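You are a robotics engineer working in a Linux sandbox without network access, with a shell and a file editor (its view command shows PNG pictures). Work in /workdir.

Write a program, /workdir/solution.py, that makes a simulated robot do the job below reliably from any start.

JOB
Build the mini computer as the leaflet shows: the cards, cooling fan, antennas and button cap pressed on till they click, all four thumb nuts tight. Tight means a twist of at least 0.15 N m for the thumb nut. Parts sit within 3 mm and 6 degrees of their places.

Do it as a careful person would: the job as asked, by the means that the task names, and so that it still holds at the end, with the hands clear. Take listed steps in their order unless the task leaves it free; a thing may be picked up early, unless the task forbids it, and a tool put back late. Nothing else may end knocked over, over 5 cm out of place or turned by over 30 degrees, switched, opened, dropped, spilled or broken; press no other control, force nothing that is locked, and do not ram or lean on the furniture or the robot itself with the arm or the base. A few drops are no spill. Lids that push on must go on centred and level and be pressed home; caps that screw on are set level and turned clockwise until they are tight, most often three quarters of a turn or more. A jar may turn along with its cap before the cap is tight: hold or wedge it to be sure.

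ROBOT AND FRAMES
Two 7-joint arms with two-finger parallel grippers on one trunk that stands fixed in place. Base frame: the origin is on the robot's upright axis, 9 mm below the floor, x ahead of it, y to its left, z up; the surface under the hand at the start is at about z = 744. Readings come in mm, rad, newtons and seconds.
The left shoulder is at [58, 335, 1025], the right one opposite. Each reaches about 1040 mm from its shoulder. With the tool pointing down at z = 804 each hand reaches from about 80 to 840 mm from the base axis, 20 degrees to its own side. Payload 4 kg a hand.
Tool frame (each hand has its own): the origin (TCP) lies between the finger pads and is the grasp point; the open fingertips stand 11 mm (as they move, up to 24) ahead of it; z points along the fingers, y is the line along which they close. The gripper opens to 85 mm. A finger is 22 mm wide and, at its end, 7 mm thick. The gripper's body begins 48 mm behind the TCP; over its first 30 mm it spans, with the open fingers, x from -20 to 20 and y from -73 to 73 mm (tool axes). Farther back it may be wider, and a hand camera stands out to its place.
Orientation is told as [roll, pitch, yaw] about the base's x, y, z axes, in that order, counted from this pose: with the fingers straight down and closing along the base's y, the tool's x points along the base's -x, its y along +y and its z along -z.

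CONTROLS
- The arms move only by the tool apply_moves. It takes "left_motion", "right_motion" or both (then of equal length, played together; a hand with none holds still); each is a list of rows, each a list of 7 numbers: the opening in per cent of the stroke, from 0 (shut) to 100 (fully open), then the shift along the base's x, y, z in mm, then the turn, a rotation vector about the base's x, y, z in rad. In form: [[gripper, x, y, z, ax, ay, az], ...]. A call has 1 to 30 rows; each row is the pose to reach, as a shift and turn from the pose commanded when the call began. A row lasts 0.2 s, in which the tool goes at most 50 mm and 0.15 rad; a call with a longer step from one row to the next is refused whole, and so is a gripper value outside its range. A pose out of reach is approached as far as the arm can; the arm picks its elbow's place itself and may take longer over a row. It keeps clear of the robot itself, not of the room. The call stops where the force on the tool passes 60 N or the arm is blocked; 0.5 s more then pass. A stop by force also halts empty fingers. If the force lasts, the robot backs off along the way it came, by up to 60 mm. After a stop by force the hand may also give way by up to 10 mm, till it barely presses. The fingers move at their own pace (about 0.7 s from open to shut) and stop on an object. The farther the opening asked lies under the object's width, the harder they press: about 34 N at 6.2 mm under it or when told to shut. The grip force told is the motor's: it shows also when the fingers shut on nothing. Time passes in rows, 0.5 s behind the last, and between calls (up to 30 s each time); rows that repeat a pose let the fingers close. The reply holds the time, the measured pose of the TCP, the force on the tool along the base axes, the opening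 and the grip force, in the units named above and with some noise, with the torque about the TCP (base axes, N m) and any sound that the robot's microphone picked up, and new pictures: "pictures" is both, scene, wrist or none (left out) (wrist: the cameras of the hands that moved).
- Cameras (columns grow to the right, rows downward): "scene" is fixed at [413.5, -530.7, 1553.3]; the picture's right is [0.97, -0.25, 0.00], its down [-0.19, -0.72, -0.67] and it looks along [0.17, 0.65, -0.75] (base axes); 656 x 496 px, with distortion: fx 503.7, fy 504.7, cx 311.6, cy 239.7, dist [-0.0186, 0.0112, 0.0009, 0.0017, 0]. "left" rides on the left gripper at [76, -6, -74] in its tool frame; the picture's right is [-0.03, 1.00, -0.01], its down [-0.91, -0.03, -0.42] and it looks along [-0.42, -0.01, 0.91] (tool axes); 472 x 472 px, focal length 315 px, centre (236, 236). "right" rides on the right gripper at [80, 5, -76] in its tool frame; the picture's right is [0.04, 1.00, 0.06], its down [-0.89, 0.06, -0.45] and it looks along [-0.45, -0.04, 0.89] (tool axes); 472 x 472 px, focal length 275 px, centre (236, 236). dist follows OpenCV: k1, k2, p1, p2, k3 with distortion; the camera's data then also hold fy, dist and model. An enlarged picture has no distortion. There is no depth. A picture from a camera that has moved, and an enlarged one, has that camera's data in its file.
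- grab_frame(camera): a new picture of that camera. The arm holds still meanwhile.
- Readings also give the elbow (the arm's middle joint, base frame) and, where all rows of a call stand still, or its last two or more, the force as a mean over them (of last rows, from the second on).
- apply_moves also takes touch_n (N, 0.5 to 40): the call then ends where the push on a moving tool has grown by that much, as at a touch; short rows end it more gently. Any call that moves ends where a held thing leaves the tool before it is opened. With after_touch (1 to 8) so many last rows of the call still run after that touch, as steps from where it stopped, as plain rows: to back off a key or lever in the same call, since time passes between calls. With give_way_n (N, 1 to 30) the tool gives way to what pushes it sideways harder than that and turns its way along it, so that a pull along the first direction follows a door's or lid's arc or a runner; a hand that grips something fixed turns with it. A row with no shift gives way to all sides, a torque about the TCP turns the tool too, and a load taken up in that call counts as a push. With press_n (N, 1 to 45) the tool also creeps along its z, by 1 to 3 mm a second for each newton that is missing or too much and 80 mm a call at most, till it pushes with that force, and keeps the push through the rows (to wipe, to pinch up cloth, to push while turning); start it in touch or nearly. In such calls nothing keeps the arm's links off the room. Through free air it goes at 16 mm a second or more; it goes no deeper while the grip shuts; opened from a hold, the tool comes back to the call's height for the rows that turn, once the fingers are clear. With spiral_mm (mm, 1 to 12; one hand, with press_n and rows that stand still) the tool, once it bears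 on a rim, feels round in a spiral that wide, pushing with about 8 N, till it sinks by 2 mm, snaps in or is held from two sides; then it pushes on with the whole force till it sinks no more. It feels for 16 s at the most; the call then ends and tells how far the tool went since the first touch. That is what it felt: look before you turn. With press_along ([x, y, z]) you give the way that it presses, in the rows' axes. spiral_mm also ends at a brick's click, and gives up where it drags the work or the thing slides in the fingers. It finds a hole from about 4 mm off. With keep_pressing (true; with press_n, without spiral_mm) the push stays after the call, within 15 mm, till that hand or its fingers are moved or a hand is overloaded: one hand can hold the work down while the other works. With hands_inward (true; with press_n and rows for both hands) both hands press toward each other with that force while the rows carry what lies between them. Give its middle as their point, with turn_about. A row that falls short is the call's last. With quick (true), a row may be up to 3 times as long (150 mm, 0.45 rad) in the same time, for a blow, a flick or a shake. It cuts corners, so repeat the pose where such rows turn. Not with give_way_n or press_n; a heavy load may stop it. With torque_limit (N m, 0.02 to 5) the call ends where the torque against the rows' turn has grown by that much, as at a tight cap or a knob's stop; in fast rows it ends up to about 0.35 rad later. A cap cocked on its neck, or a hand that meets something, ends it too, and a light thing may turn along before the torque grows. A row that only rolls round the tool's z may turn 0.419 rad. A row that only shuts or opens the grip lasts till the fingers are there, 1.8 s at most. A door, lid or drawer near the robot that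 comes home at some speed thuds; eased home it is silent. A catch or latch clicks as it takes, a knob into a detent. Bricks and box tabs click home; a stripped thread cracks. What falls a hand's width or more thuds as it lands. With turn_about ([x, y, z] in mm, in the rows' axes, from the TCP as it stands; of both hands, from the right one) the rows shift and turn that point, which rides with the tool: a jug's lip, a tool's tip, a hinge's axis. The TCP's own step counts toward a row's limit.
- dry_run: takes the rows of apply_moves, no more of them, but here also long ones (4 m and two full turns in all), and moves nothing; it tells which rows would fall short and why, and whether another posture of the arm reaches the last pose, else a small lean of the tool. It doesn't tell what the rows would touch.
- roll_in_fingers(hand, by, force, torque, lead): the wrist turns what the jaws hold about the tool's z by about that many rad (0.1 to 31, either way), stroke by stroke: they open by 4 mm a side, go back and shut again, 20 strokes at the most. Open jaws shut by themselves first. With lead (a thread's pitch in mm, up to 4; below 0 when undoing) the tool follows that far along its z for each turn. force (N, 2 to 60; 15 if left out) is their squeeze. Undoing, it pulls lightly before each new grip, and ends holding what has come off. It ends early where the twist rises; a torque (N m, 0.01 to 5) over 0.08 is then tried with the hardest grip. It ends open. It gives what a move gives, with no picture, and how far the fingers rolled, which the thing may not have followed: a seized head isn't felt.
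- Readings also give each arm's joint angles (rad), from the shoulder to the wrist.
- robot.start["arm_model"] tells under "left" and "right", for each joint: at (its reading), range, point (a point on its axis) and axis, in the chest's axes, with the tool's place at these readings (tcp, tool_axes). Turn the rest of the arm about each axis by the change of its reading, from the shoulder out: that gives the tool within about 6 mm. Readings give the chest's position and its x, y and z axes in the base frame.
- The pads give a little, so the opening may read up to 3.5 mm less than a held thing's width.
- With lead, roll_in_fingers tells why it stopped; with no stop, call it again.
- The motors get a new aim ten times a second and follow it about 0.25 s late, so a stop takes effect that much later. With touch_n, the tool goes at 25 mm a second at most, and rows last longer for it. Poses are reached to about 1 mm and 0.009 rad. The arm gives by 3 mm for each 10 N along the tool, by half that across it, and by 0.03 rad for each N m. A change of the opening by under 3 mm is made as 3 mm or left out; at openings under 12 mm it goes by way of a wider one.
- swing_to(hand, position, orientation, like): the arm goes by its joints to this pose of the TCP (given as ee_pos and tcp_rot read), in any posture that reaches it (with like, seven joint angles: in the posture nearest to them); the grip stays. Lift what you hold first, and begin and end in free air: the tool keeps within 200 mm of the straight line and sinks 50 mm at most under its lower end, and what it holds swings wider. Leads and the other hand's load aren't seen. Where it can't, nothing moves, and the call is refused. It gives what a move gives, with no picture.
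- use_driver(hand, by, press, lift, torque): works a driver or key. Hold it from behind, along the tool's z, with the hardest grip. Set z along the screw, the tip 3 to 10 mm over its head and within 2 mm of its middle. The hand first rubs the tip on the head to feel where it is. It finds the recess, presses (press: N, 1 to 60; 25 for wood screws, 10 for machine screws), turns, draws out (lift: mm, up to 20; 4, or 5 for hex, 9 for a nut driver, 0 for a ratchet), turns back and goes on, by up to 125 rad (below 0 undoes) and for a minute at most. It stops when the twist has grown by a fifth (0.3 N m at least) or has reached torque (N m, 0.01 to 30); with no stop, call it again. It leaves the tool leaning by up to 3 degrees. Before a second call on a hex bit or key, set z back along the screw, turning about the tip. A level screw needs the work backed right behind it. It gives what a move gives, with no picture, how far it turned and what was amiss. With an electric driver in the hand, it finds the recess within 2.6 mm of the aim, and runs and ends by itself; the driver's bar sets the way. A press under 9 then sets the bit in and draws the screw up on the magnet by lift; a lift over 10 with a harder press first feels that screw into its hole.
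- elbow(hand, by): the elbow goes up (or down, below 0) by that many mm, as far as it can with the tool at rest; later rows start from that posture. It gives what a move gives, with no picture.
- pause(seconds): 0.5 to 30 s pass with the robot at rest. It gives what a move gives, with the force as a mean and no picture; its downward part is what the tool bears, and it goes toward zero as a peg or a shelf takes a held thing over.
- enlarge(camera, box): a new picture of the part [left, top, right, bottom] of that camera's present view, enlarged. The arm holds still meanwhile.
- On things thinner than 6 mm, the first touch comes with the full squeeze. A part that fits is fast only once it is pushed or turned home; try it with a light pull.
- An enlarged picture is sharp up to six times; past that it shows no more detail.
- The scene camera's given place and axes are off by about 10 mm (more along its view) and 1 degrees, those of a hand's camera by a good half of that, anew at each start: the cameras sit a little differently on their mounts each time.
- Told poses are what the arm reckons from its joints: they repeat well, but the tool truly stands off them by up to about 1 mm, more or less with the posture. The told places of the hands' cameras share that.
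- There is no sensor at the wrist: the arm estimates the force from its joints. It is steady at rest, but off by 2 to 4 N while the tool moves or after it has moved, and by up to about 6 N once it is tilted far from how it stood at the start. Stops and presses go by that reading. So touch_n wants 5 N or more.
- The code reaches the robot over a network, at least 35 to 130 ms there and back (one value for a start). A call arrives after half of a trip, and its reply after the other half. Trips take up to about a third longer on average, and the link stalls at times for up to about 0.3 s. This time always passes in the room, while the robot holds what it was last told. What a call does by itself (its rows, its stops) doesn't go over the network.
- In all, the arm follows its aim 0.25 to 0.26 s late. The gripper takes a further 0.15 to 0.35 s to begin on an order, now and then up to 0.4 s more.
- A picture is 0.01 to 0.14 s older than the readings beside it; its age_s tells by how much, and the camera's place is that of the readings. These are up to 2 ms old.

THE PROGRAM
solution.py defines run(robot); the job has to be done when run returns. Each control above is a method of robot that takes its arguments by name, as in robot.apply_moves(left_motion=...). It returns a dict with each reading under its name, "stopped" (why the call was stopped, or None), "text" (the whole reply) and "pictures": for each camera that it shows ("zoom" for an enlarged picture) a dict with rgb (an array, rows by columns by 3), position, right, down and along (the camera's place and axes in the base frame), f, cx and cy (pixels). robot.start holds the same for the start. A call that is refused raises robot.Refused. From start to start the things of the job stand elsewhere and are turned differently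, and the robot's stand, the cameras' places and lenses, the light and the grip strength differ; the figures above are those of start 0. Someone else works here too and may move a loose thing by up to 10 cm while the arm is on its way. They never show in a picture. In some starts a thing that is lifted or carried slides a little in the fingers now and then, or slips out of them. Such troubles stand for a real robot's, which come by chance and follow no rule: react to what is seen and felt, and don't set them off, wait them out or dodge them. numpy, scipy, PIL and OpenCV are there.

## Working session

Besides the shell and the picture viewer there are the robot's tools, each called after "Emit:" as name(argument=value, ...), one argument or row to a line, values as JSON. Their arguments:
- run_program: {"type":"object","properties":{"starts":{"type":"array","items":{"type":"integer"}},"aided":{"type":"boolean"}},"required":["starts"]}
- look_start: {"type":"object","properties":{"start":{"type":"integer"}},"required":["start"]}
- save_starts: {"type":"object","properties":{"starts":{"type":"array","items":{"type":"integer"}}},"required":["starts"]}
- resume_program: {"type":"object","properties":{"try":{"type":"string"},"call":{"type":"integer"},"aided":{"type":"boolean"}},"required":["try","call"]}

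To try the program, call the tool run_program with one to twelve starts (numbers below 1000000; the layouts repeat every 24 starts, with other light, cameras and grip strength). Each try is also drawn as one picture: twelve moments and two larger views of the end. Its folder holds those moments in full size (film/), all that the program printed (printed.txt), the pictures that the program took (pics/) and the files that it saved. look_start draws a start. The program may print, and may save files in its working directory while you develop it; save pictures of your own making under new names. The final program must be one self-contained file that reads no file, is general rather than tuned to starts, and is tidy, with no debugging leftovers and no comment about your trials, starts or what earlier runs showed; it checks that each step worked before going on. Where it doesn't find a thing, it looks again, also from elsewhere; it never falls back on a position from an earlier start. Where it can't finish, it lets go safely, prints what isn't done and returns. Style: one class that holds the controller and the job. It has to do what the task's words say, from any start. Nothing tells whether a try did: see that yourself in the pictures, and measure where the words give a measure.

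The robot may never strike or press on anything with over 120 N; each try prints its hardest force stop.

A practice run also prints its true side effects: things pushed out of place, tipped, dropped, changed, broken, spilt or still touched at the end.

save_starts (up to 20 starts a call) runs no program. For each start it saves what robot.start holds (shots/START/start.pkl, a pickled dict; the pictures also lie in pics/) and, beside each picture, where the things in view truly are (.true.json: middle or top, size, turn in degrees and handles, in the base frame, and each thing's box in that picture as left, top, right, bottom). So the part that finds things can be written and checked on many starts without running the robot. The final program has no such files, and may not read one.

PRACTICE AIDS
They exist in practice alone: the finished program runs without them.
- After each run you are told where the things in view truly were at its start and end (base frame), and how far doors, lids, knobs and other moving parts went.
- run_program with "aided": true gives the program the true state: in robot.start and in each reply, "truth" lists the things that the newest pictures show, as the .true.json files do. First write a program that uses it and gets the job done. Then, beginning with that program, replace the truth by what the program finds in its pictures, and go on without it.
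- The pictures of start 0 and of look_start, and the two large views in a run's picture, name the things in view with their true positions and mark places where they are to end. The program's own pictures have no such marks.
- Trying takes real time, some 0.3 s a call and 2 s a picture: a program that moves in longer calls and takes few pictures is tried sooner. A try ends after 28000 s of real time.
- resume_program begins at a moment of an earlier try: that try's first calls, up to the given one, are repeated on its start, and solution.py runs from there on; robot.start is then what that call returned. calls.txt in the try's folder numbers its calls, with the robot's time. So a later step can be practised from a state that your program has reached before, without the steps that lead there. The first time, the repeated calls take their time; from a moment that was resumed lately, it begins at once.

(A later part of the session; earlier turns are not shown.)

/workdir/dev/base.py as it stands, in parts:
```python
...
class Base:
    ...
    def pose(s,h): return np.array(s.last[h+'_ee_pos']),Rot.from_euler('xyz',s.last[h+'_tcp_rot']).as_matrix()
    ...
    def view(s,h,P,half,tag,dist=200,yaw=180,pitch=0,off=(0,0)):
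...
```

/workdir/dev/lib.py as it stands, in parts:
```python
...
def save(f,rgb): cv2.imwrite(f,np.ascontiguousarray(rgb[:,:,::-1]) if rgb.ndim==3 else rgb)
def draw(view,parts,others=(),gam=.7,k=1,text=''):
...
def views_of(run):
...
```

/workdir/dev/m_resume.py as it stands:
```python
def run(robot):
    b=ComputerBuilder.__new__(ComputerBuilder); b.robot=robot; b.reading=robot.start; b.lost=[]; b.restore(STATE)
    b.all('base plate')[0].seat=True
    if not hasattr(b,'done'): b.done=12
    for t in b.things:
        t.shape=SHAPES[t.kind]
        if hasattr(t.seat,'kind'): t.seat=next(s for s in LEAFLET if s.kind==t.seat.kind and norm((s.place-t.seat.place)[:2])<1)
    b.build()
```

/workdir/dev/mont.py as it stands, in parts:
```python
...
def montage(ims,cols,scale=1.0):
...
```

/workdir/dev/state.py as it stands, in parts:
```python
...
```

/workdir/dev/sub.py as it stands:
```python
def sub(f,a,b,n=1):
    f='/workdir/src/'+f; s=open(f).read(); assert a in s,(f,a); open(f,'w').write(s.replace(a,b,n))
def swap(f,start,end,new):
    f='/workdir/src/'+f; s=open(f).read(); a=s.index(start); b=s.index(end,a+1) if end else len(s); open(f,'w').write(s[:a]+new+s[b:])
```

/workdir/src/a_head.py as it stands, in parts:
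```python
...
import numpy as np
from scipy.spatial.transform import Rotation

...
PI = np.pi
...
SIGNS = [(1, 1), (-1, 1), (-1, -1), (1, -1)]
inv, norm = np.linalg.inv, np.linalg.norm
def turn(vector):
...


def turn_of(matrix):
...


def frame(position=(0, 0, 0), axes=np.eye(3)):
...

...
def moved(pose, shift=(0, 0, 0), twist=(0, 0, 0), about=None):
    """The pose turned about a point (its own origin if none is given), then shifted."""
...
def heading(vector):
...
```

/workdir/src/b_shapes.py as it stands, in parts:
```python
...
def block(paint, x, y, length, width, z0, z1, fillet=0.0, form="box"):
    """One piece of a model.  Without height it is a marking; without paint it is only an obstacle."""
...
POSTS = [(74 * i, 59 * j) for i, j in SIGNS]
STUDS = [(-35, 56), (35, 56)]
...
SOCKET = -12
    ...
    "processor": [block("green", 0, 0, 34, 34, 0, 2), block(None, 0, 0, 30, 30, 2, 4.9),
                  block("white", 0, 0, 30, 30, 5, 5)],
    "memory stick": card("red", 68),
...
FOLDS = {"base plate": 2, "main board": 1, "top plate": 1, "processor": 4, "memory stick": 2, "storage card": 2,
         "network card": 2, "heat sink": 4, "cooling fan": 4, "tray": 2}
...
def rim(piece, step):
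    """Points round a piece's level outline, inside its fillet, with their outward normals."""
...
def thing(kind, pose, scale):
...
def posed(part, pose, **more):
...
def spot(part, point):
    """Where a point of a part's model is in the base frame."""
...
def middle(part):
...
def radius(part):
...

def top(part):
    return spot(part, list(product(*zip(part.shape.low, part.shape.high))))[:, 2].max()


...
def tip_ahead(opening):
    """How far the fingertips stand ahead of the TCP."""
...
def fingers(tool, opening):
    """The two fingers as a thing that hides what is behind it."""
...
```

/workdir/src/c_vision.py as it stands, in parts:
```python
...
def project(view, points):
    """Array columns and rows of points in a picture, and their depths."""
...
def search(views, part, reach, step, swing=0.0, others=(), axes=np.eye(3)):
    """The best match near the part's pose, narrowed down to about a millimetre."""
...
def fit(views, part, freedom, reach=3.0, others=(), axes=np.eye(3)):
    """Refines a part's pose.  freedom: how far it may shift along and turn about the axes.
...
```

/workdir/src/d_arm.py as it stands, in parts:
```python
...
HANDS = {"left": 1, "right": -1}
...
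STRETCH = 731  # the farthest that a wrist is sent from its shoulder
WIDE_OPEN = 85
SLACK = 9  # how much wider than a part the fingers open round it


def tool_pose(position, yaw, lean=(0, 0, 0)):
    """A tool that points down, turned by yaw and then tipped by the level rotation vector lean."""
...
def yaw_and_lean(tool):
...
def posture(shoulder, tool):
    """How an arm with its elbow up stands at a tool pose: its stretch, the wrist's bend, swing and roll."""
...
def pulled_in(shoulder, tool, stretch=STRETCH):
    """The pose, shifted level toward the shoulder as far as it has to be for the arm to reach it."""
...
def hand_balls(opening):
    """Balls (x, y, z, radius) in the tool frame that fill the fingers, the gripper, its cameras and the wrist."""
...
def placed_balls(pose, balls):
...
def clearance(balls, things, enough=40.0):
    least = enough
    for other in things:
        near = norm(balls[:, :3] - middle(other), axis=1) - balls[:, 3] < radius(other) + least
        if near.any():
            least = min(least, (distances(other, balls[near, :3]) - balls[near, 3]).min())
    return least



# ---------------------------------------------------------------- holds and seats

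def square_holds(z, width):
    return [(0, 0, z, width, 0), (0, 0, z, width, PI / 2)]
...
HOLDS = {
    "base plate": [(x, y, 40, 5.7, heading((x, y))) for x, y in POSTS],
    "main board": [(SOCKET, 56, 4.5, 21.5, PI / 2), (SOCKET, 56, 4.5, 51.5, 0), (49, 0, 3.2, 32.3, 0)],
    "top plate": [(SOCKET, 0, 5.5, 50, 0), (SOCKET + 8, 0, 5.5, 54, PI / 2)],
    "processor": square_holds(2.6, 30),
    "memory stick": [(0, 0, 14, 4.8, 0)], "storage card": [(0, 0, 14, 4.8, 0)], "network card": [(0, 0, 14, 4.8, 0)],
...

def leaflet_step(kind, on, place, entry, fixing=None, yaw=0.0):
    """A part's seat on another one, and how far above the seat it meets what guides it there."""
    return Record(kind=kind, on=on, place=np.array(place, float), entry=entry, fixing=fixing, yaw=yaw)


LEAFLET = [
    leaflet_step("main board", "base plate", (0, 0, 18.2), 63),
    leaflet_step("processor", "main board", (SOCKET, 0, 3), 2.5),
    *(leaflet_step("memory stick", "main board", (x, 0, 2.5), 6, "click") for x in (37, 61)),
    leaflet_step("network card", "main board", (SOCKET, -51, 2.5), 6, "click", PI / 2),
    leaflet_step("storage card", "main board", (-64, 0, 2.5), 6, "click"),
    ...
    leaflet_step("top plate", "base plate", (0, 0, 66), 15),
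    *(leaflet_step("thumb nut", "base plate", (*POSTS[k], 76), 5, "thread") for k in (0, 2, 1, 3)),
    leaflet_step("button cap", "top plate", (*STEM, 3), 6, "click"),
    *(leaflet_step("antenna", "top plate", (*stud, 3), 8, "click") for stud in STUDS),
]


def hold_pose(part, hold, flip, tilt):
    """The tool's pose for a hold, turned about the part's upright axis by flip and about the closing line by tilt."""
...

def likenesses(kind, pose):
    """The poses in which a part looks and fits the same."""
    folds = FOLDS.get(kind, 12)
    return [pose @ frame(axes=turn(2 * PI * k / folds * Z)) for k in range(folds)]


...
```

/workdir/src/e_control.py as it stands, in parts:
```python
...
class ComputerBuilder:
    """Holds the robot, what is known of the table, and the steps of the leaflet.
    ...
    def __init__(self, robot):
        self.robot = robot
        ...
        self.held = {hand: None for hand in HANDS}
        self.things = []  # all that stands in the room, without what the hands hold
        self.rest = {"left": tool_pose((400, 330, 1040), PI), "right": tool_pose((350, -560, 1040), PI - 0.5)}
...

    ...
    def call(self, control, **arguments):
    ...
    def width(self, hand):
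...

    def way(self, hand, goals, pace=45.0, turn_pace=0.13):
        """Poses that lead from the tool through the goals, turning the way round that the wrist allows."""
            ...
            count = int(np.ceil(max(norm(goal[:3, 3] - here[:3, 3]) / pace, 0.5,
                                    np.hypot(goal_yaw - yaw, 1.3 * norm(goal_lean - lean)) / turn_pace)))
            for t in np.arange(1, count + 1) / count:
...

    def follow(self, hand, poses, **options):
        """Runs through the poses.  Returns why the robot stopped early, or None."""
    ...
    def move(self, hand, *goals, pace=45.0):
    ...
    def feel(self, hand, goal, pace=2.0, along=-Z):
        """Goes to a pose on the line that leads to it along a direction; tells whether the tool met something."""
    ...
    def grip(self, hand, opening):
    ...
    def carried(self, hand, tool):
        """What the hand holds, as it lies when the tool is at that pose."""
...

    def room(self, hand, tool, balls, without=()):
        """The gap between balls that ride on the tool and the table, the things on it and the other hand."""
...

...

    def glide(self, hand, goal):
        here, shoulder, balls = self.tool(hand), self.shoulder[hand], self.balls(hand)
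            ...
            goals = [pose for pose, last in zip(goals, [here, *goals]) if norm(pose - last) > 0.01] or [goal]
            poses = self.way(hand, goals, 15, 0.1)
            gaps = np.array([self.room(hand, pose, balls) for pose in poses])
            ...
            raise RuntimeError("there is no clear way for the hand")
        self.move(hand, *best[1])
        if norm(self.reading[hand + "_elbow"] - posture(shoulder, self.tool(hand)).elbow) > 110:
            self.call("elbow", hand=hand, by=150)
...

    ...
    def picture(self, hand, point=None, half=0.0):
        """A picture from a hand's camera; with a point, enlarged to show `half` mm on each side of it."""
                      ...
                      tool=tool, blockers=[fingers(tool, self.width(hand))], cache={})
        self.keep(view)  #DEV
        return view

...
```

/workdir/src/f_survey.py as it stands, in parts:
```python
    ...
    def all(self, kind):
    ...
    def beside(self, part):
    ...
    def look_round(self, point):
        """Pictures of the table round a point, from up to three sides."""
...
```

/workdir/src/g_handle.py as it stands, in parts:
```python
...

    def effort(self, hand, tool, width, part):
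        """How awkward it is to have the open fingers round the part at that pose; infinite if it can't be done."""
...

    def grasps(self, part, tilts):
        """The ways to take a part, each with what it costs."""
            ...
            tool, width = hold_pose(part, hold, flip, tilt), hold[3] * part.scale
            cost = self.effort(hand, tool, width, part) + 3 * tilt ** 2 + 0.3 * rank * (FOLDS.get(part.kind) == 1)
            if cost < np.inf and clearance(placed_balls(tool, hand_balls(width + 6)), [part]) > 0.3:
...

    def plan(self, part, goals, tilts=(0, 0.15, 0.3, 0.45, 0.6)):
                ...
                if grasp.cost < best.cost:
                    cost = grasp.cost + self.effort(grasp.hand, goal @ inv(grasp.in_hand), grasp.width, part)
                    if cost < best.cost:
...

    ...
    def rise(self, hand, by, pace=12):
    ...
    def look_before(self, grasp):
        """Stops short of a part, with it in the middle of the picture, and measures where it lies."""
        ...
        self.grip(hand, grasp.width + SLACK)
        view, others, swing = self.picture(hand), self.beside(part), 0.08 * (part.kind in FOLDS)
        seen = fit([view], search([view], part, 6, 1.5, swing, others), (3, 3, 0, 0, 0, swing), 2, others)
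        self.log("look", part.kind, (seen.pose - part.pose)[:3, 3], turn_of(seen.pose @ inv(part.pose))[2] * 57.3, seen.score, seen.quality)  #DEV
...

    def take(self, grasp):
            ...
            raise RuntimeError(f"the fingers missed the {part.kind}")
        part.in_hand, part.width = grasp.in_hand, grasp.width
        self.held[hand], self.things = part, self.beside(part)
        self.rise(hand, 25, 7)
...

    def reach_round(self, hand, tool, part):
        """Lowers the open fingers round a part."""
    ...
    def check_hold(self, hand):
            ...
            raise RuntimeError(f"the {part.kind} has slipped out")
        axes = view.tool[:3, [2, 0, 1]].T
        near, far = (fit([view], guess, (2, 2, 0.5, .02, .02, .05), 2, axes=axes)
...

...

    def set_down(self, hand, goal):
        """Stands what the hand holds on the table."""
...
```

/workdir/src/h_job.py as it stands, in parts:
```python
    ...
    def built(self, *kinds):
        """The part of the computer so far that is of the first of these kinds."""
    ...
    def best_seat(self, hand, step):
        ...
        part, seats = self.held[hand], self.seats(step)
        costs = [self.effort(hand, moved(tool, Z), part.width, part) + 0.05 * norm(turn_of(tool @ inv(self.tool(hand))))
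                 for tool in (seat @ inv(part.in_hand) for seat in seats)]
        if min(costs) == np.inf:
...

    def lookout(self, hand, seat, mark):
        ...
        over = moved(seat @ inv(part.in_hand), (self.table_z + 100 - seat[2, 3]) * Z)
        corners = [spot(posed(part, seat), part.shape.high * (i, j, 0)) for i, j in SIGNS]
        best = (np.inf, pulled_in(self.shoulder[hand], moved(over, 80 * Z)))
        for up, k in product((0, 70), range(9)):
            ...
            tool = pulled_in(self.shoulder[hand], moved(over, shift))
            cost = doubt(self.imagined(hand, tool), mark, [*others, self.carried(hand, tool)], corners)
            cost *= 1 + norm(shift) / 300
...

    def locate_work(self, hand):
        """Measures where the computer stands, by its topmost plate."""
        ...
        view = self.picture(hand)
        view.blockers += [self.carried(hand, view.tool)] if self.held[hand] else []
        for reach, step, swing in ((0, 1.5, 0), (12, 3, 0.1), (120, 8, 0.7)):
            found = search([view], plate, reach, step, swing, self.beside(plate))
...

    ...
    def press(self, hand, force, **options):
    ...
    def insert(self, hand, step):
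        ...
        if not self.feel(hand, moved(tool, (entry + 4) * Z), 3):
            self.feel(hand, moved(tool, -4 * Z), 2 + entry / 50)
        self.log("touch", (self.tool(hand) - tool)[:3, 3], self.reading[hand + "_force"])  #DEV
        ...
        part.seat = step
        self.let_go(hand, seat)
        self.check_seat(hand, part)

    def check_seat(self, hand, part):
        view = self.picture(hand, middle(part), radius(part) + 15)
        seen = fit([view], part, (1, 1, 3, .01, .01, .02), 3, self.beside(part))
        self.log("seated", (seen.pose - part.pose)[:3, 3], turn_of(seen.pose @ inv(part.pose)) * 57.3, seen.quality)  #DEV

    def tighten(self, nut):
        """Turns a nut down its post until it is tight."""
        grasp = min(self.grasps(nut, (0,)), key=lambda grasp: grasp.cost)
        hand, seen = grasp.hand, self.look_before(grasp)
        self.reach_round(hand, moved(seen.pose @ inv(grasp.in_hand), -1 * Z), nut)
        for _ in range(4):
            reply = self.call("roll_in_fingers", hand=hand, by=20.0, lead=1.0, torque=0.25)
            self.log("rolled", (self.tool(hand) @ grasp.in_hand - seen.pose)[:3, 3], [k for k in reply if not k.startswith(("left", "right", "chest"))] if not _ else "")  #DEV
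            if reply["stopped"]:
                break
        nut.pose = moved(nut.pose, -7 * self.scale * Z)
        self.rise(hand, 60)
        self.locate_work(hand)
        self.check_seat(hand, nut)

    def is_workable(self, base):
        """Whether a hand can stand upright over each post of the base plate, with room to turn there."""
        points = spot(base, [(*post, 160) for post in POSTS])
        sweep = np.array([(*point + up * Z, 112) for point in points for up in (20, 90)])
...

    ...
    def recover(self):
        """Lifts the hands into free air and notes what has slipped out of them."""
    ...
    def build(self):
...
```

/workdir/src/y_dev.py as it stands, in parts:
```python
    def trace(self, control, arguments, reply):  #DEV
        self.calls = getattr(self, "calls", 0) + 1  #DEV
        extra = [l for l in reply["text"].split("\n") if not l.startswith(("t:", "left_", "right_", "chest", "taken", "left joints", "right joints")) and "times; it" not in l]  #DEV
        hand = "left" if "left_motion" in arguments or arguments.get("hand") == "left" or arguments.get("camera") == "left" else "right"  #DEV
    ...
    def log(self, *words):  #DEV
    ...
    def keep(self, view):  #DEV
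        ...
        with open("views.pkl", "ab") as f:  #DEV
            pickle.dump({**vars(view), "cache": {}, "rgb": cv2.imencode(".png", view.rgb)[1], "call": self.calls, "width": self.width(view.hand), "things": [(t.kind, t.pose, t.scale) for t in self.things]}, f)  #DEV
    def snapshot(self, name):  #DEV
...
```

View /workdir/view/a.png

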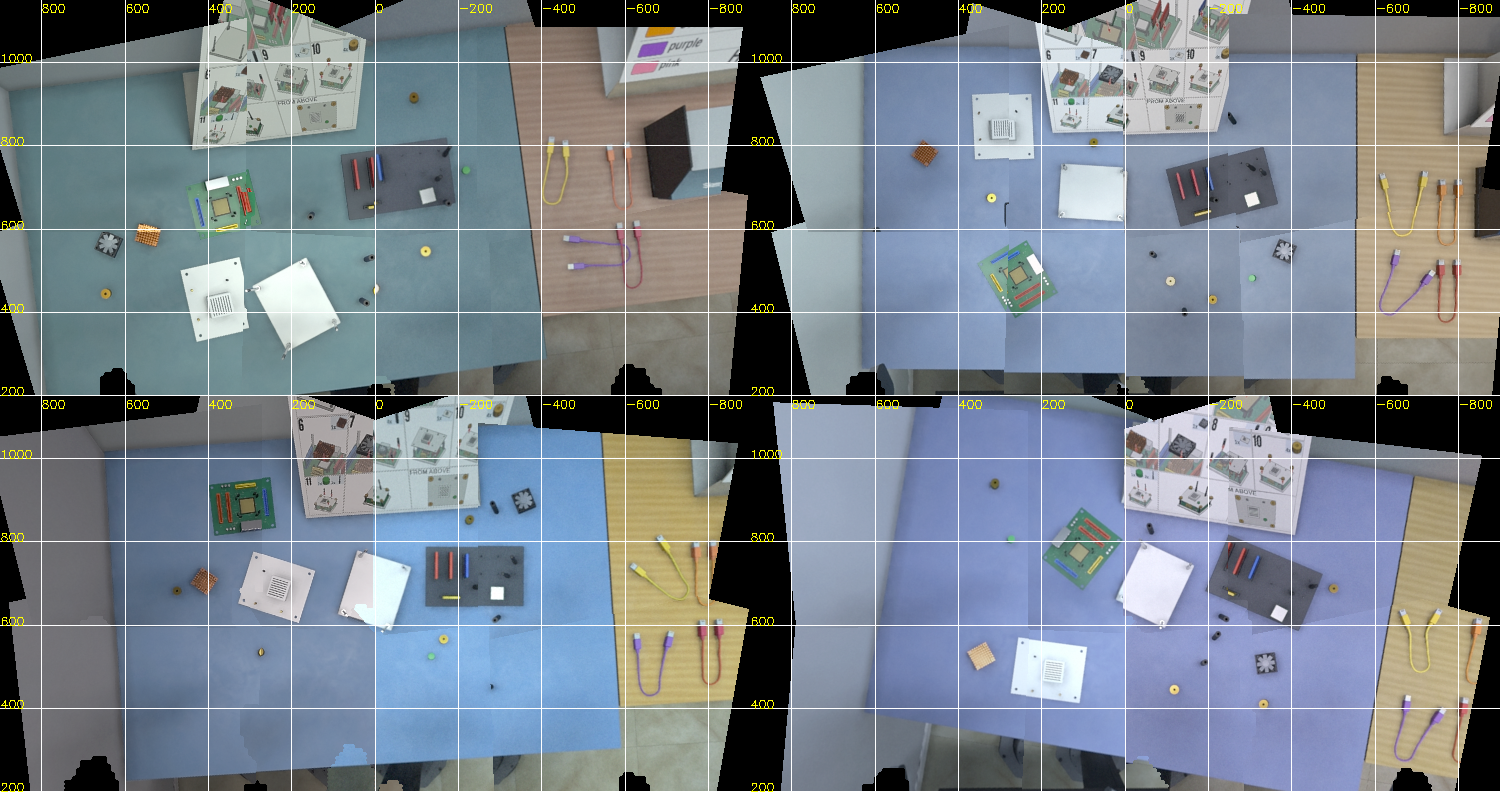

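```bash
cd /workdir; cut -c1-220 runs/017_start0/log.txt
```

```text
[343 v-1] start nut 15.0 plate 29.0 [430.0, 186.0, 819.0] 806.5
[344 v-1] roll_in_fingers fingers rolled: -1.501 | strokes: 2
[345 v-1] undone nut 95.0 plate 29.0 [430.0, 186.0, 819.0] 814.9
[346 v-1] roll_in_fingers fingers rolled: 0.559 | strokes: 2 | stopped: the twist at the wrist rose to the torque asked for
[347 v-1] 0.05 nut 45.0 plate 29.0 [430.0, 186.0, 819.0] 829.2
[348 v-1] roll_in_fingers fingers rolled: 0.035 | strokes: 2 | stopped: the twist at the wrist rose to the torque asked for
[349 v-1] 0.1 nut 32.0 plate 29.0 [430.0, 186.0, 819.0] 841.8
[350 v-1] roll_in_fingers fingers rolled: 0.035 | strokes: 2 | stopped: the twist at the wrist rose to the torque asked for
[351 v-1] 0.15 nut 17.0 plate 29.0 [430.0, 186.0, 819.0] 853.7
[352 v-1] roll_in_fingers fingers rolled: 0.0 | strokes: 2 | stopped: the twist at the wrist rose to the torque asked for
[353 v-1] 0.2 nut 12.0 plate 29.0 [430.0, 186.0, 819.0] 865.2
[354 v-1] roll_in_fingers fingers rolled: 0.017 | strokes: 2 | stopped: the twist at the wrist rose to the torque asked for
[355 v-1] 0.25 nut 10.0 plate 28.0 [430.0, 186.0, 819.0] 876.8
[356 v-1] roll_in_fingers fingers rolled: 0.035 | strokes: 2 | stopped: the twist at the wrist rose to the torque asked for
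[357 v-1] 0.3 nut 4.0 plate 26.0 [428.0, 187.0, 819.0] 888.7
[358 v-1] roll_in_fingers fingers rolled: 0.017 | strokes: 2 | stopped: the twist at the wrist rose to the torque asked for
[359 v-1] 0.4 nut -7.0 plate 16.0 [416.0, 193.0, 819.0] 901.0
[360 v-1] roll_in_fingers fingers rolled: 3.002 | strokes: 2
[361 v-1] 0.6 nut -173.0 plate -150.0 [494.0, 362.0, 819.0] 910.7
[362 v-1] roll_in_fingers fingers rolled: 2.443 | strokes: 5 | stopped: it turns too hard, or the strokes slip, at about 0.57 N m
[363 v-1] 1.0 nut 40.0 plate 65.0 [490.0, 181.0, 819.0] 950.5
```

```bash
cd /workdir/dev; cat dims.py | head -30; python3 - <<'E'
from state import *
ims=[]
for r,i in (('015_start8',31),('015_start3',35),('015_start21',33),('015_start2',33),('011_start0',31),('015_start2',37)):
    V=views_of(r);v=V[i];p=[thing(*t) for t in v.things if t[0]=='processor'][0]
    q=fit([v],search([v],p,6,1.5,.08),(3,3,0,0,0,.08),2) if i!=37 else p
    u=project(v,middle(q))[0];k=6 if i!=37 else 1.8;im=draw(v,[q],k=k);c=(u*k).astype(int);ims.append(im[c[1]-220:c[1]+220,c[0]-220:c[0]+220])
save('/workdir/view/a.png',montage(ims,3,1))
E
```

```text
from lib import *
Xd=pickle.load(open('/workdir/runs/007_start0/data.pkl','rb'));D=[d for d in Xd['data'] if not d['tag'].startswith('grip')]
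cal={'left':np.array([-3.5,-5.06,-1.8,.002,.004,-.009]),'right':np.array([.5,-3.1,-1.9,-.004,.003,-.001])}
V=[];ps=[]
for d in D:
    told=frame(d['position'],Rotation.from_matrix(np.stack([d['right'],d['down'],d['along']],1)).as_matrix())
    if not ps or norm(ps[-1]-d['position'])>3: ps.append(d['position'])
    V.append(Record(rgb=d['rgb'],told=told,f=d['f'],f0=d['f'],centre=np.array([d['cx'],d['cy']]),cache={},hand=d['hand'],tag=d['tag'],pid=len(ps)-1,q=d['q'],tool=frame(d['p'],d['R']@FINGERS_DOWN),fingers=[fingers(frame(d['p'],d['R']@FINGERS_DOWN),85)]))
off=np.zeros((len(ps),6))
def setcal():
    for v in V: c=cal[v.hand]; v.pose=moved(v.told@frame(c[:3],turn(c[3:6])),off[v.pid,:3],off[v.pid,3:],v.tool[:3,3])
setcal()
S=.9924
def T(k,x,y,z,yaw): return thing(k,frame((x,y,z),turn(Z*np.radians(yaw))),S)
parts={'base':T('base plate',429,185,743.75,-151),'board':T('main board',664,364,743.75,-76),'top':T('top plate',440,385,743.75,13),'sink':T('heat sink',591,548,743.75,-105),'fan':T('cooling fan',567,640,743.75,-114),
'spacer':T('spacer',535,23,743.75,0),'nut':T('thumb nut',462,-3,743.75,0),'cpu':T('processor',683,-127,759.7,105),'ant':T('antenna',778,-166,751.7,0),'cards1':T('memory stick',735,52,751.7,-82),'cards2':T('storage card',745,-21,751.7,-82),'cards3':T('network card',665,6,751.7,8),'cap':T('button cap',722,-218,743.75,0),'tray':T('tray',720,-55,743.75,98)}
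VS=lambda k:[v for v in V if v.tag==k.rstrip('123')]
def handeye(keys,hands,per,reaches,rot=0):
  for reach in reaches:
    E=[];J=[];n=14+7*len(keys)+6*len(ps)
    for i,k in enumerate(keys):
        p=parts[k]
        for v in VS(k):
            e=edge_offsets(v,p,reach,[]);j=np.zeros((len(e.points),n));h=7*(v.hand=='right');R=v.pose[:3,:3];r=e.points-v.pose[:3,3]
            j[:,h:h+3]=-e.out@R;j[:,h+3:h+6]=-np.cross(r,e.out)@R; j[:,h+6]=dot((r@R)[:,:2],(e.out@R)[:,:2])
            a=14+7*i;l=e.points-p.pose[:3,3];j[:,a:a+7]=np.c_[e.out,np.cross(l,e.out),dot(l,e.out)]
            a=14+7*len(keys)+6*v.pid;j[:,a:a+6]=-np.c_[e.out,np.cross(e.points-v.tool[:3,3],e.out)]
            E.append(e);J.append(j)
    e=joined(E);fr=np.r_[np.concatenate([np.r_[[5]*3,[.01]*3,FF]*(h in hands) for h in('left','right')]),np.tile([5,5,5,0,0,.1,.02],len(keys)),np.tile([per]*3+[rot]*3,len(ps))]
    x=solve(e,np.concatenate(J),reach,fr,np.r_[np.zeros(14+7*len(keys)),off.ravel()])
```

View /workdir/view/a.png

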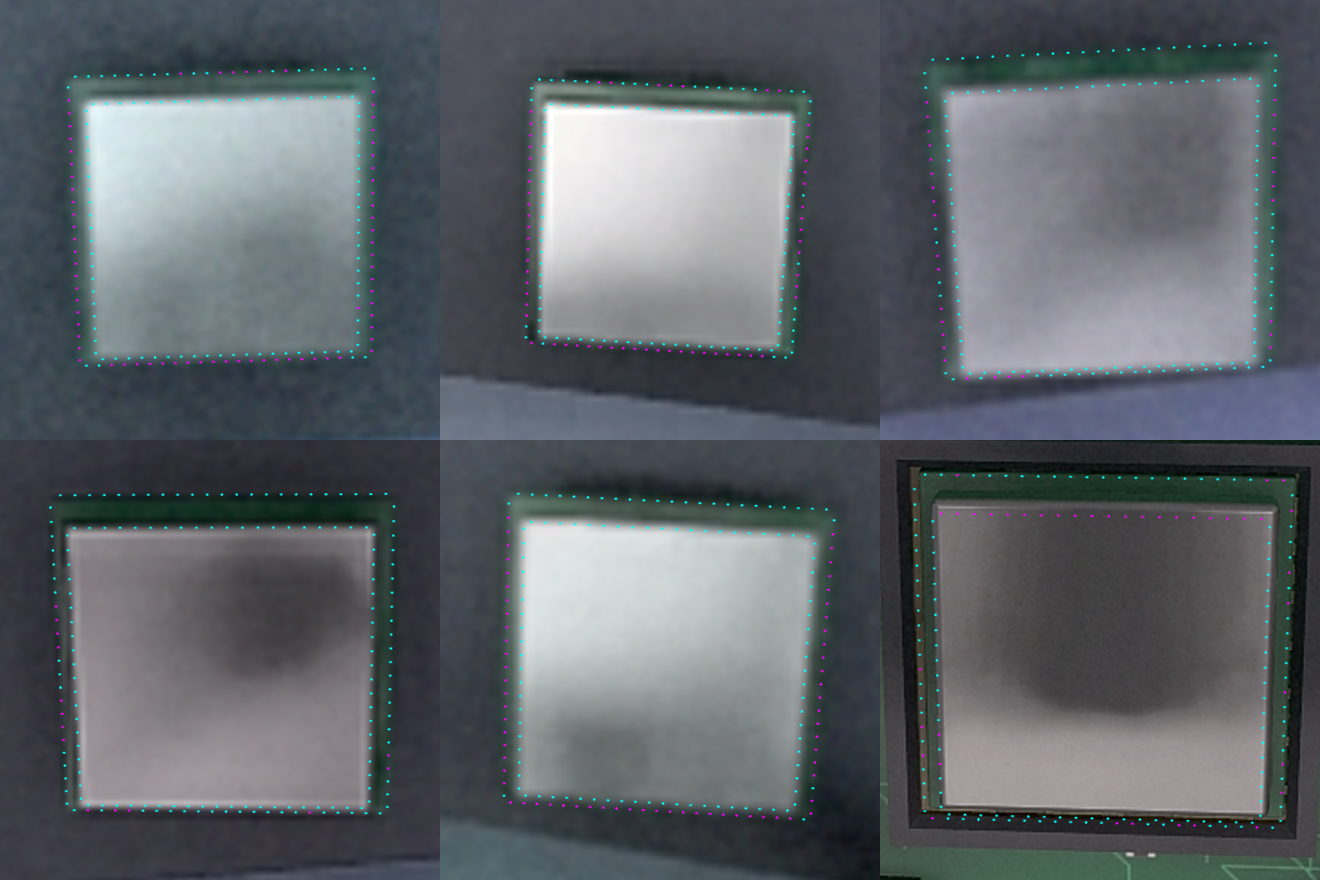

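```bash
cd /workdir/dev && python3 - <<'E'
from sub import *
sub('b_shapes.py','block("white", 0, 0, 30, 30, 5, 5)','block("white", 0, 0, 29.3, 29.3, 5, 5)')
sub('d_arm.py','SLACK = 9  # how much wider than a part the fingers open round it\n','''SLACK, RELEASE = 9, 5  # how much wider than a part the fingers open to take it and to let it go
OTHER = {"left": "right", "right": "left"}
''')
sub('d_arm.py','''    return least


''','''    return least


def gap_between(balls, more):
    return (cdist(balls[:, :3], more[:, :3]) - balls[:, 3:] - more[:, 3]).min()

''')
sub('a_head.py','from scipy.spatial.transform','from scipy.spatial.distance import cdist\nfrom scipy.spatial.transform')
sub('d_arm.py','square_holds(2.6, 30)','square_holds(-1.5, 34)')
swap('d_arm.py','def leaflet_step','LEAFLET = [','''def leaflet_step(kind, on, place, entry, fixing=None, yaw=0.0, short=0.0):
    """A part's seat on another one.  It is let go `short` above the seat, `entry` below where it meets its guide."""
    return Record(kind=kind, on=on, place=np.add(place, short * Z), entry=entry, fixing=fixing, yaw=yaw, short=short)


''')
sub('d_arm.py','(SOCKET, 0, 3), 2.5)','(SOCKET, 0, 3), 3, "settle", short=3.8)')
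sub('d_arm.py','(*POSTS[k], 76), 5, "thread")','(*POSTS[k], 69), 5, "thread", short=7)')
sub('d_arm.py','''for stud in STUDS),
]
''','''for stud in STUDS),
]
TIGHT = 0.3  # N m; twice what is asked for, since the wrist's reading of it is rough
BRACING_POINTS = [(72, 0, 3), (-72, 0, 3), (0, -56, 3), (0, 56, 3)]
''')
sub('e_control.py','''        self.things = []  #''','''        self.helping = None  # the hand that stays by the work while the other one moves
        self.things = []  #''')
swap('e_control.py','    def room(','    def glide(','''    def arm_balls(self, hand, tool, balls):
        """Balls that ride on the tool, and more that fill the forearm, in the base frame."""
        arm = posture(self.shoulder[hand], tool)
        return np.r_[placed_balls(tool, balls), np.linspace((*arm.wrist, 50), (*arm.elbow, 50), 6)]

    def room(self, hand, tool, balls, without=None):
        """The gap between balls that ride on the tool and the table, the things on it and the other hand."""
        balls, other, things = placed_balls(tool, balls), OTHER[hand], self.beside(without)
        gap = (balls[:, 2] - balls[:, 3]).min() - self.table_z
        if self.helping == other:
            gap = min(gap, gap_between(balls, self.arm_balls(other, self.tool(other), self.balls(other))))
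        else:
            things.append(thing("parked hand", frame(self.rest[other][:3, 3]), 1.0))
        return min(gap, clearance(balls, things))

    def reaches(self, hand, tool, swing=1.1):
        arm = posture(self.shoulder[hand], tool)
        return (330 < arm.stretch < STRETCH + 0.1 and arm.bend < 1.96 and abs(arm.roll) < 2.4 and arm.swing < swing
                and norm((arm.wrist - self.shoulder[hand])[:2]) > 190)

    def park(self, hand):
        if self.table and norm((self.tool(hand) - self.rest[hand])[:3, 3]) > 30:
            self.glide(hand, self.rest[hand])

    def travel(self, hand, goal):
        """Goes to a pose by the lowest way that is clear, once the other hand is out of the way."""
        if self.helping != OTHER[hand]:
            self.park(OTHER[hand])
        self.glide(hand, goal)

''')
sub('e_control.py','        self.move(hand, *best[1])\n','        self.move(hand, *best[1], pace=24 if self.held[hand] else 45)\n')
sub('e_control.py','def way(self, hand, goals, pace=45.0, turn_pace=0.13):','def way(self, hand, goals, pace):')
sub('e_control.py','/ turn_pace)))','/ min(0.13, pace / 200))))')
sub('e_control.py','self.way(hand, goals, 15, 0.1)','self.way(hand, goals, 16)')
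swap('g_handle.py','    def effort(','    def grasps(','''    def effort(self, hand, tool, opening, part):
        """How awkward it is to have the open fingers round the part at that pose; infinite if it can't be done."""
        shoulder, approach = self.shoulder[hand], max(30, *(14 + s.entry * (s.kind == part.kind) for s in LEAFLET))
        if not self.reaches(hand, tool) or posture(shoulder, moved(tool, approach * Z)).stretch > STRETCH:
            return np.inf
        balls = hand_balls(opening)
        if self.room(hand, tool, balls, part) < -0.3:
            return np.inf
        gap = self.room(hand, moved(tool, 6 * Z), balls, part)
        arm = posture(shoulder, tool)
        return 0.03 * max(0, 7 - gap) ** 2 + 0.01 * arm.roll ** 4 + 0.3 * arm.swing ** 2 + (arm.stretch / 800) ** 12

''')
sub('g_handle.py','self.effort(hand, tool, width, part)','self.effort(hand, tool, width + SLACK, part)')
sub('g_handle.py','cost = grasp.cost + self.effort(grasp.hand, goal @ inv(grasp.in_hand), grasp.width, part)','cost = grasp.cost + self.effort_at(goal, grasp, part)')
sub('g_handle.py','    def grasps(','''    def effort_at(self, goal, grasp, part):
        return self.effort(grasp.hand, moved(goal @ inv(grasp.in_hand), 1.5 * Z), grasp.width + RELEASE, part)

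    def grasps(''')
sub('g_handle.py','''        view, others, swing = self.picture(hand), self.beside(part), 0.08 * (part.kind in FOLDS)
''','''        view, others = self.picture(hand, middle(part), radius(part) + 25), self.beside(part)
        swing = 0.08 * (part.kind in FOLDS)
''')
sub('g_handle.py','''        part.in_hand, part.width = grasp.in_hand, grasp.width
''','''        missed = (inv(self.tool(hand)) @ part.pose - grasp.in_hand)[:3, 3] * (1, 0, 1)
        part.hand, part.in_hand, part.width = hand, frame(missed) @ grasp.in_hand, grasp.width
''')
swap('g_handle.py','        axes = view.tool[:3, [2, 0, 1]].T','    def set_down','''        if part.kind == "base plate":
            return
        axes = view.tool[:3, [2, 0, 1]].T
        seen = fit([view], part, (0.1, 1.5, 0.5, .01, .01, .02), 2, axes=axes)
        slid = fit([view], search([view], part, 12, 1.5, 0.3, axes=axes), (2, 2, 0.5, .02, .02, .05), 2, axes=axes)
        self.log("hold", part.kind, *[x for s in (seen, slid) for x in (axes @ (middle(s) - middle(part)), axes @ turn_of(s.pose @ inv(part.pose)) * 57.3, s.quality)], "w", self.width(hand))  #DEV
        if apart(slid, part) > 2.5 and slid.quality > seen.quality + 0.03:
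            seen = slid
            self.log("SLID", apart(slid, part))  #DEV
        if seen.quality > 0.45:
            self.held[hand].in_hand = inv(view.tool) @ seen.pose

    def release(self, hand):
        """Opens the fingers until they press on nothing.  Returns what they held."""
        part = self.held[hand]
        for wider in (0, 5, 10):
            self.grip(hand, max(part.width, self.width(hand) - 1) + RELEASE if not wider else self.opening[hand] + 5)
            if self.reading[hand + "_finger_force"] < 1.5:
                break
        self.held[hand] = None
        return part

    def let_go(self, hand, pose):
        """Lets go of a part that now stands at the pose, and lifts the fingers clear of it."""
        part = self.release(hand)
        part.pose = pose
        self.things.append(part)
        self.rise(hand, max(top(part) + 40, self.table_z + 125) - self.tool(hand)[2, 3], 20)

''')
sub('b_shapes.py','''def top(part):
    return spot(part, list(product(*zip(part.shape.low, part.shape.high))))[:, 2].max()
''','''def corners(part):
    return spot(part, list(product(*zip(part.shape.low, part.shape.high))))


def top(part):
    return corners(part)[:, 2].max()


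def apart(part, same):
    """How far apart two poses of a part are, at its farthest corner."""
    return norm(corners(part) - corners(same), axis=1).max()
''')
sub('h_job.py','''        costs = [self.effort(hand, moved(tool, Z), part.width, part) + 0.05 * norm(turn_of(tool @ inv(self.tool(hand))))
                 for tool in (seat @ inv(part.in_hand) for seat in seats)]''','''        now = self.carried(hand, self.tool(hand)).pose
        costs = [self.effort_at(seat, part, part) + 0.05 * norm(turn_of(seat @ inv(now))) for seat in seats]''')
sub('h_job.py','''        corners = [spot(posed(part, seat), part.shape.high * (i, j, 0)) for i, j in SIGNS]
''','')
sub('h_job.py','self.carried(hand, tool)], corners)','self.carried(hand, tool)], corners(posed(part, seat)))')
sub('h_job.py','moved(tool, -4 * Z), 2 + entry / 50)','moved(tool, -2 * Z), 2 + entry / 50)')
sub('h_job.py','''        self.let_go(hand, seat)
        self.check_seat(hand, part)
''','''        self.let_go(hand, seat)
        if step.fixing == "settle":
            self.settle(hand, part)
        self.check_seat(hand, part)

    def fingertips_on(self, hand, point, axes):
        """Sets the shut fingers on a point from above."""
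        self.grip(hand, 0)
        tool = touching(point, axes)
        self.travel(hand, moved(tool, 14 * Z))
        if not self.feel(hand, moved(tool, -6 * Z)):
            raise RuntimeError("the fingertips found nothing to press on")
        return tool

    def settle(self, hand, part):
        """Rubs a part about lightly, so that it sinks into its socket if it lies on the rim."""
        part.pose = moved(part.pose, -part.seat.short * self.scale * Z)
        tool = self.fingertips_on(hand, spot(part, part.shape.high * Z), self.tool(hand)[:3, :3])
        self.log("settle", (self.tool(hand) - tool)[:3, 3], self.reading[hand + "_force"])  #DEV
        here = moved(self.tool(hand), -1.2 * Z)
        circle = [moved(here, turn(k * PI / 4 * Z) @ X * 1.8) for k in range(10)]
        self.follow(hand, [here, *circle, here, here])
        self.log("settled", (self.tool(hand) - tool)[:3, 3], self.reading[hand + "_force"])  #DEV
        self.rise(hand, 70, 20)

''')
sub('d_arm.py','def likenesses','''def touching(point, axes):
    """The tool's pose at which the lowest edge of the shut fingertips is on a point."""
    tips = np.array([(10 * i, 6 * j, tip_ahead(0)) for i, j in SIGNS]) @ axes.T
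    return frame(point - tips[tips[:, 2] < tips[:, 2].min() + 0.8].mean(0), axes)


def likenesses''')
swap('h_job.py','    def tighten','    def is_workable','''    def bracings(self, nut):
        """Ways for one hand to turn a nut while the other holds the top plate down, each with the gap between them."""
        plate, shut = self.built("top plate"), hand_balls(0)
        sweep = np.array([(0, 0, -z, r) for z, r in ((0, 35), (50, 75), (95, 108), (150, 98), (210, 50), (260, 50))])
        grasps = {grasp.hand: grasp for grasp in sorted(self.grasps(nut, (0,)), key=lambda grasp: -grasp.cost)}
        for grasp, point, tilt, side, yaw in product(grasps.values(), spot(plate, BRACING_POINTS), (0.45, 0.8),
                                                     (0, 0.7, 1.4), (-1.5, 0, 1.5)):
            hand = OTHER[grasp.hand]
            away = heading(self.shoulder[hand] - point) - HANDS[hand] * side
            tool = touching(point, tool_pose(point, away + yaw, turn(away * Z) @ Y * tilt)[:3, :3])
            if self.reaches(hand, moved(tool, 20 * Z), 1.3) and self.room(hand, moved(tool, 10 * Z), shut) > 8:
                turning = self.arm_balls(grasp.hand, nut.pose @ inv(grasp.in_hand), sweep)
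                yield Record(grasp=grasp, point=point, axes=tool[:3, :3],
                             gap=min(gap_between(self.arm_balls(hand, tool, shut), turning), 70) - 10 * tilt - 4 * side)

    def tighten(self, nut):
        """Turns a nut down its post until it is tight, while the other hand keeps the computer from turning along."""
        bracing = max(self.bracings(nut), key=lambda bracing: bracing.gap, default=None)
        if not bracing or bracing.gap < 0:
            raise RuntimeError("there is no room for both hands at the thumb nut")
        grasp, hand = bracing.grasp, bracing.grasp.hand
        self.log("brace", hand, bracing.gap, bracing.point, yaw_and_lean(frame(axes=bracing.axes)))  #DEV
        self.fingertips_on(OTHER[hand], bracing.point, bracing.axes)
        self.press(OTHER[hand], 14, keep_pressing=True)
        self.helping = OTHER[hand]
        seen = self.look_before(grasp)
        self.reach_round(hand, moved(seen.pose @ inv(grasp.in_hand), -1 * Z), nut)
        for _ in range(4):
            reply = self.call("roll_in_fingers", hand=hand, by=20.0, lead=1.0, torque=TIGHT)
            self.log("rolled", (self.tool(hand) @ grasp.in_hand - seen.pose)[:3, 3], self.reading[OTHER[hand] + "_force"], [k for k in reply if not k.startswith(("left", "right", "chest"))] if not _ else "")  #DEV
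            if reply["stopped"]:
                break
        nut.pose = moved(nut.pose, -7 * self.scale * Z)
        self.rise(hand, 60)
        self.locate_work(hand)
        self.check_seat(hand, nut)
        self.park(hand)
        self.helping = None
        self.rise(OTHER[hand], 50)

''')
sub('h_job.py','''        view.blockers += [self.carried(hand, view.tool)] if self.held[hand] else []
''','''        view.blockers += [self.carried(hand, view.tool)] if self.held[hand] else []
''')
sub('e_control.py','''        self.keep(view)  #DEV''','''        if self.helping == OTHER[hand]:
            view.blockers.append(fingers(self.tool(self.helping), self.width(self.helping)))
        self.keep(view)  #DEV''')
sub('y_dev.py','"call": self.calls,','"call": self.calls, "truth": getattr(self, "truth", None), "held": [(t.kind, t.in_hand, t.scale) for t in [self.held[view.hand]] if t],')
sub('y_dev.py','''        extra = [l''','''        self.truth = reply.get("truth")  #DEV
        extra = [l''')
E
cd /workdir; sed -i 's/b.lost=\[\];/b.lost=[]; b.helping=None;/' dev/m_resume.py
cat > dev/m_drops.py <<'E'
def run(robot):
    if robot.start['t']>1: return resume(robot)
    b=ComputerBuilder(robot); b.last=3; b.withdraw=lambda:0; b.build()
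    rng=np.random.default_rng(int(b.table_z*100))
    base=b.all('base plate')[0]
    for k,part in enumerate(sorted([t for t in b.things if t.kind in HOLDS and not t.seat and t.kind!='top plate'],key=lambda t:-top(t))):
        try:
            g=min(b.grasps(part,(0,.15,-.15,.3,-.3,.5,-.5)),key=lambda g:g.cost,default=None)
            if not g: continue
            h=g.hand;b.take(g)
            t=rng.choice([0.05,.3,.6,1.0]);p=b.tool(h)[:3,3]*(1-t)+t*(base.pose[:3,3]+rng.normal(0,25,3));p[2]=b.table_z+135
            goal=pulled_in(b.shoulder[h],tool_pose(p,PI,rng.normal(0,.25,3)*(1,1,0)*(k%2)),715)
            b.travel(h,goal)
            b.opening[h]=85;b.follow(h,[moved(goal,(-10*i,8*i,0)) for i in range(5)])
            b.held[h]=None;b.log('DROP',part.kind,goal[:3,3]);b.drop=(part.kind,goal[:3,3]);b.snapshot('drop')
            b.look_round(goal[:3,3])
        except RuntimeError as e:
            b.log('TROUBLE',e);b.recover()
            for h in HANDS: b.held[h]=None;b.grip(h,85)
E
sed 's/def run(robot)/def resume(robot)/; s/    b.build()/    b.last=b.done+2; b.build()/' dev/m_resume.py > /tmp/r.py; cat dev/m_drops.py >> /tmp/r.py; dev/resume.sh 013_start0 356 /tmp/r.py
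```

```text
1481 solution.py
```

Emit:
resume_program(
  try="013_start0",
  call=356,
  aided=true,
)

```text
start 0: the program ran to its end; ended at 1385 s after 77 calls; force stops 0; side effects: none; picture: runs/018_start0/film.png
truly, at the start (base frame, mm): base plate middle [429.0, 185.0, 784.0], turned -151.0 degrees; main board middle [664.0, 364.0, 754.0], turned -76.0 degrees; processor middle [683.0, -127.0, 762.0], turned 105.0 degrees; top plate middle [440.0, 385.0, 753.0], turned 13.0 degrees; spacer middle [668.0, -169.0, 775.0], turned -129.0 degrees; spacer middle [535.0, 23.0, 767.0], turned 59.0 degrees; spacer middle [643.0, 151.0, 767.0], turned 85.0 degrees; spacer middle [438.0, 33.0, 767.0], turned -153.0 degrees; memory stick middle [735.0, 52.0, 767.0], turned -82.0 degrees; memory stick middle [740.0, 16.0, 767.0], turned -82.0 degrees; storage card middle [745.0, -21.0, 767.0], turned -82.0 degrees; network card middle [665.0, 6.0, 767.0], turned 98.0 degrees; thumb nut middle [547.0, -122.0, 750.0], turned 27.0 degrees; thumb nut middle [462.0, -3.0, 750.0], turned 106.0 degrees; thumb nut middle [910.0, -95.0, 750.0], turned -175.0 degrees; antenna middle [778.0, -166.0, 792.0], turned -122.0 degrees
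truly, at the end (base frame, mm): base plate middle [430.0, 186.0, 784.0], turned -151.0 degrees; main board middle [431.0, 186.0, 772.0], turned 29.0 degrees; top plate middle [431.0, 186.0, 819.0], turned 29.0 degrees; spacer middle [524.0, 171.0, 786.0], turned -100.0 degrees; spacer middle [338.0, 201.0, 786.0], turned 83.0 degrees; spacer middle [395.0, 99.0, 786.0], turned 78.0 degrees; network card middle [446.0, 136.0, 779.0], turned -151.0 degrees; thumb nut middle [338.0, 201.0, 818.0], turned -145.0 degrees; thumb nut middle [395.0, 99.0, 818.0], turned -5.0 degrees; thumb nut middle [910.0, -95.0, 750.0], turned -175.0 degrees; thumb nut middle [466.0, 273.0, 818.0], turned 16.0 degrees; antenna middle [778.0, -167.0, 792.0], turned -122.0 degrees; antenna middle [722.0, -149.0, 792.0], turned 88.0 degrees; button cap middle [742.0, -216.0, 750.0], turned 57.0 degrees; purple plug middle [512.0, -486.0, 750.0], turned 3.0 degrees; purple patch lead middle [542.0, -560.0, 747.0]
The computer is built.
```

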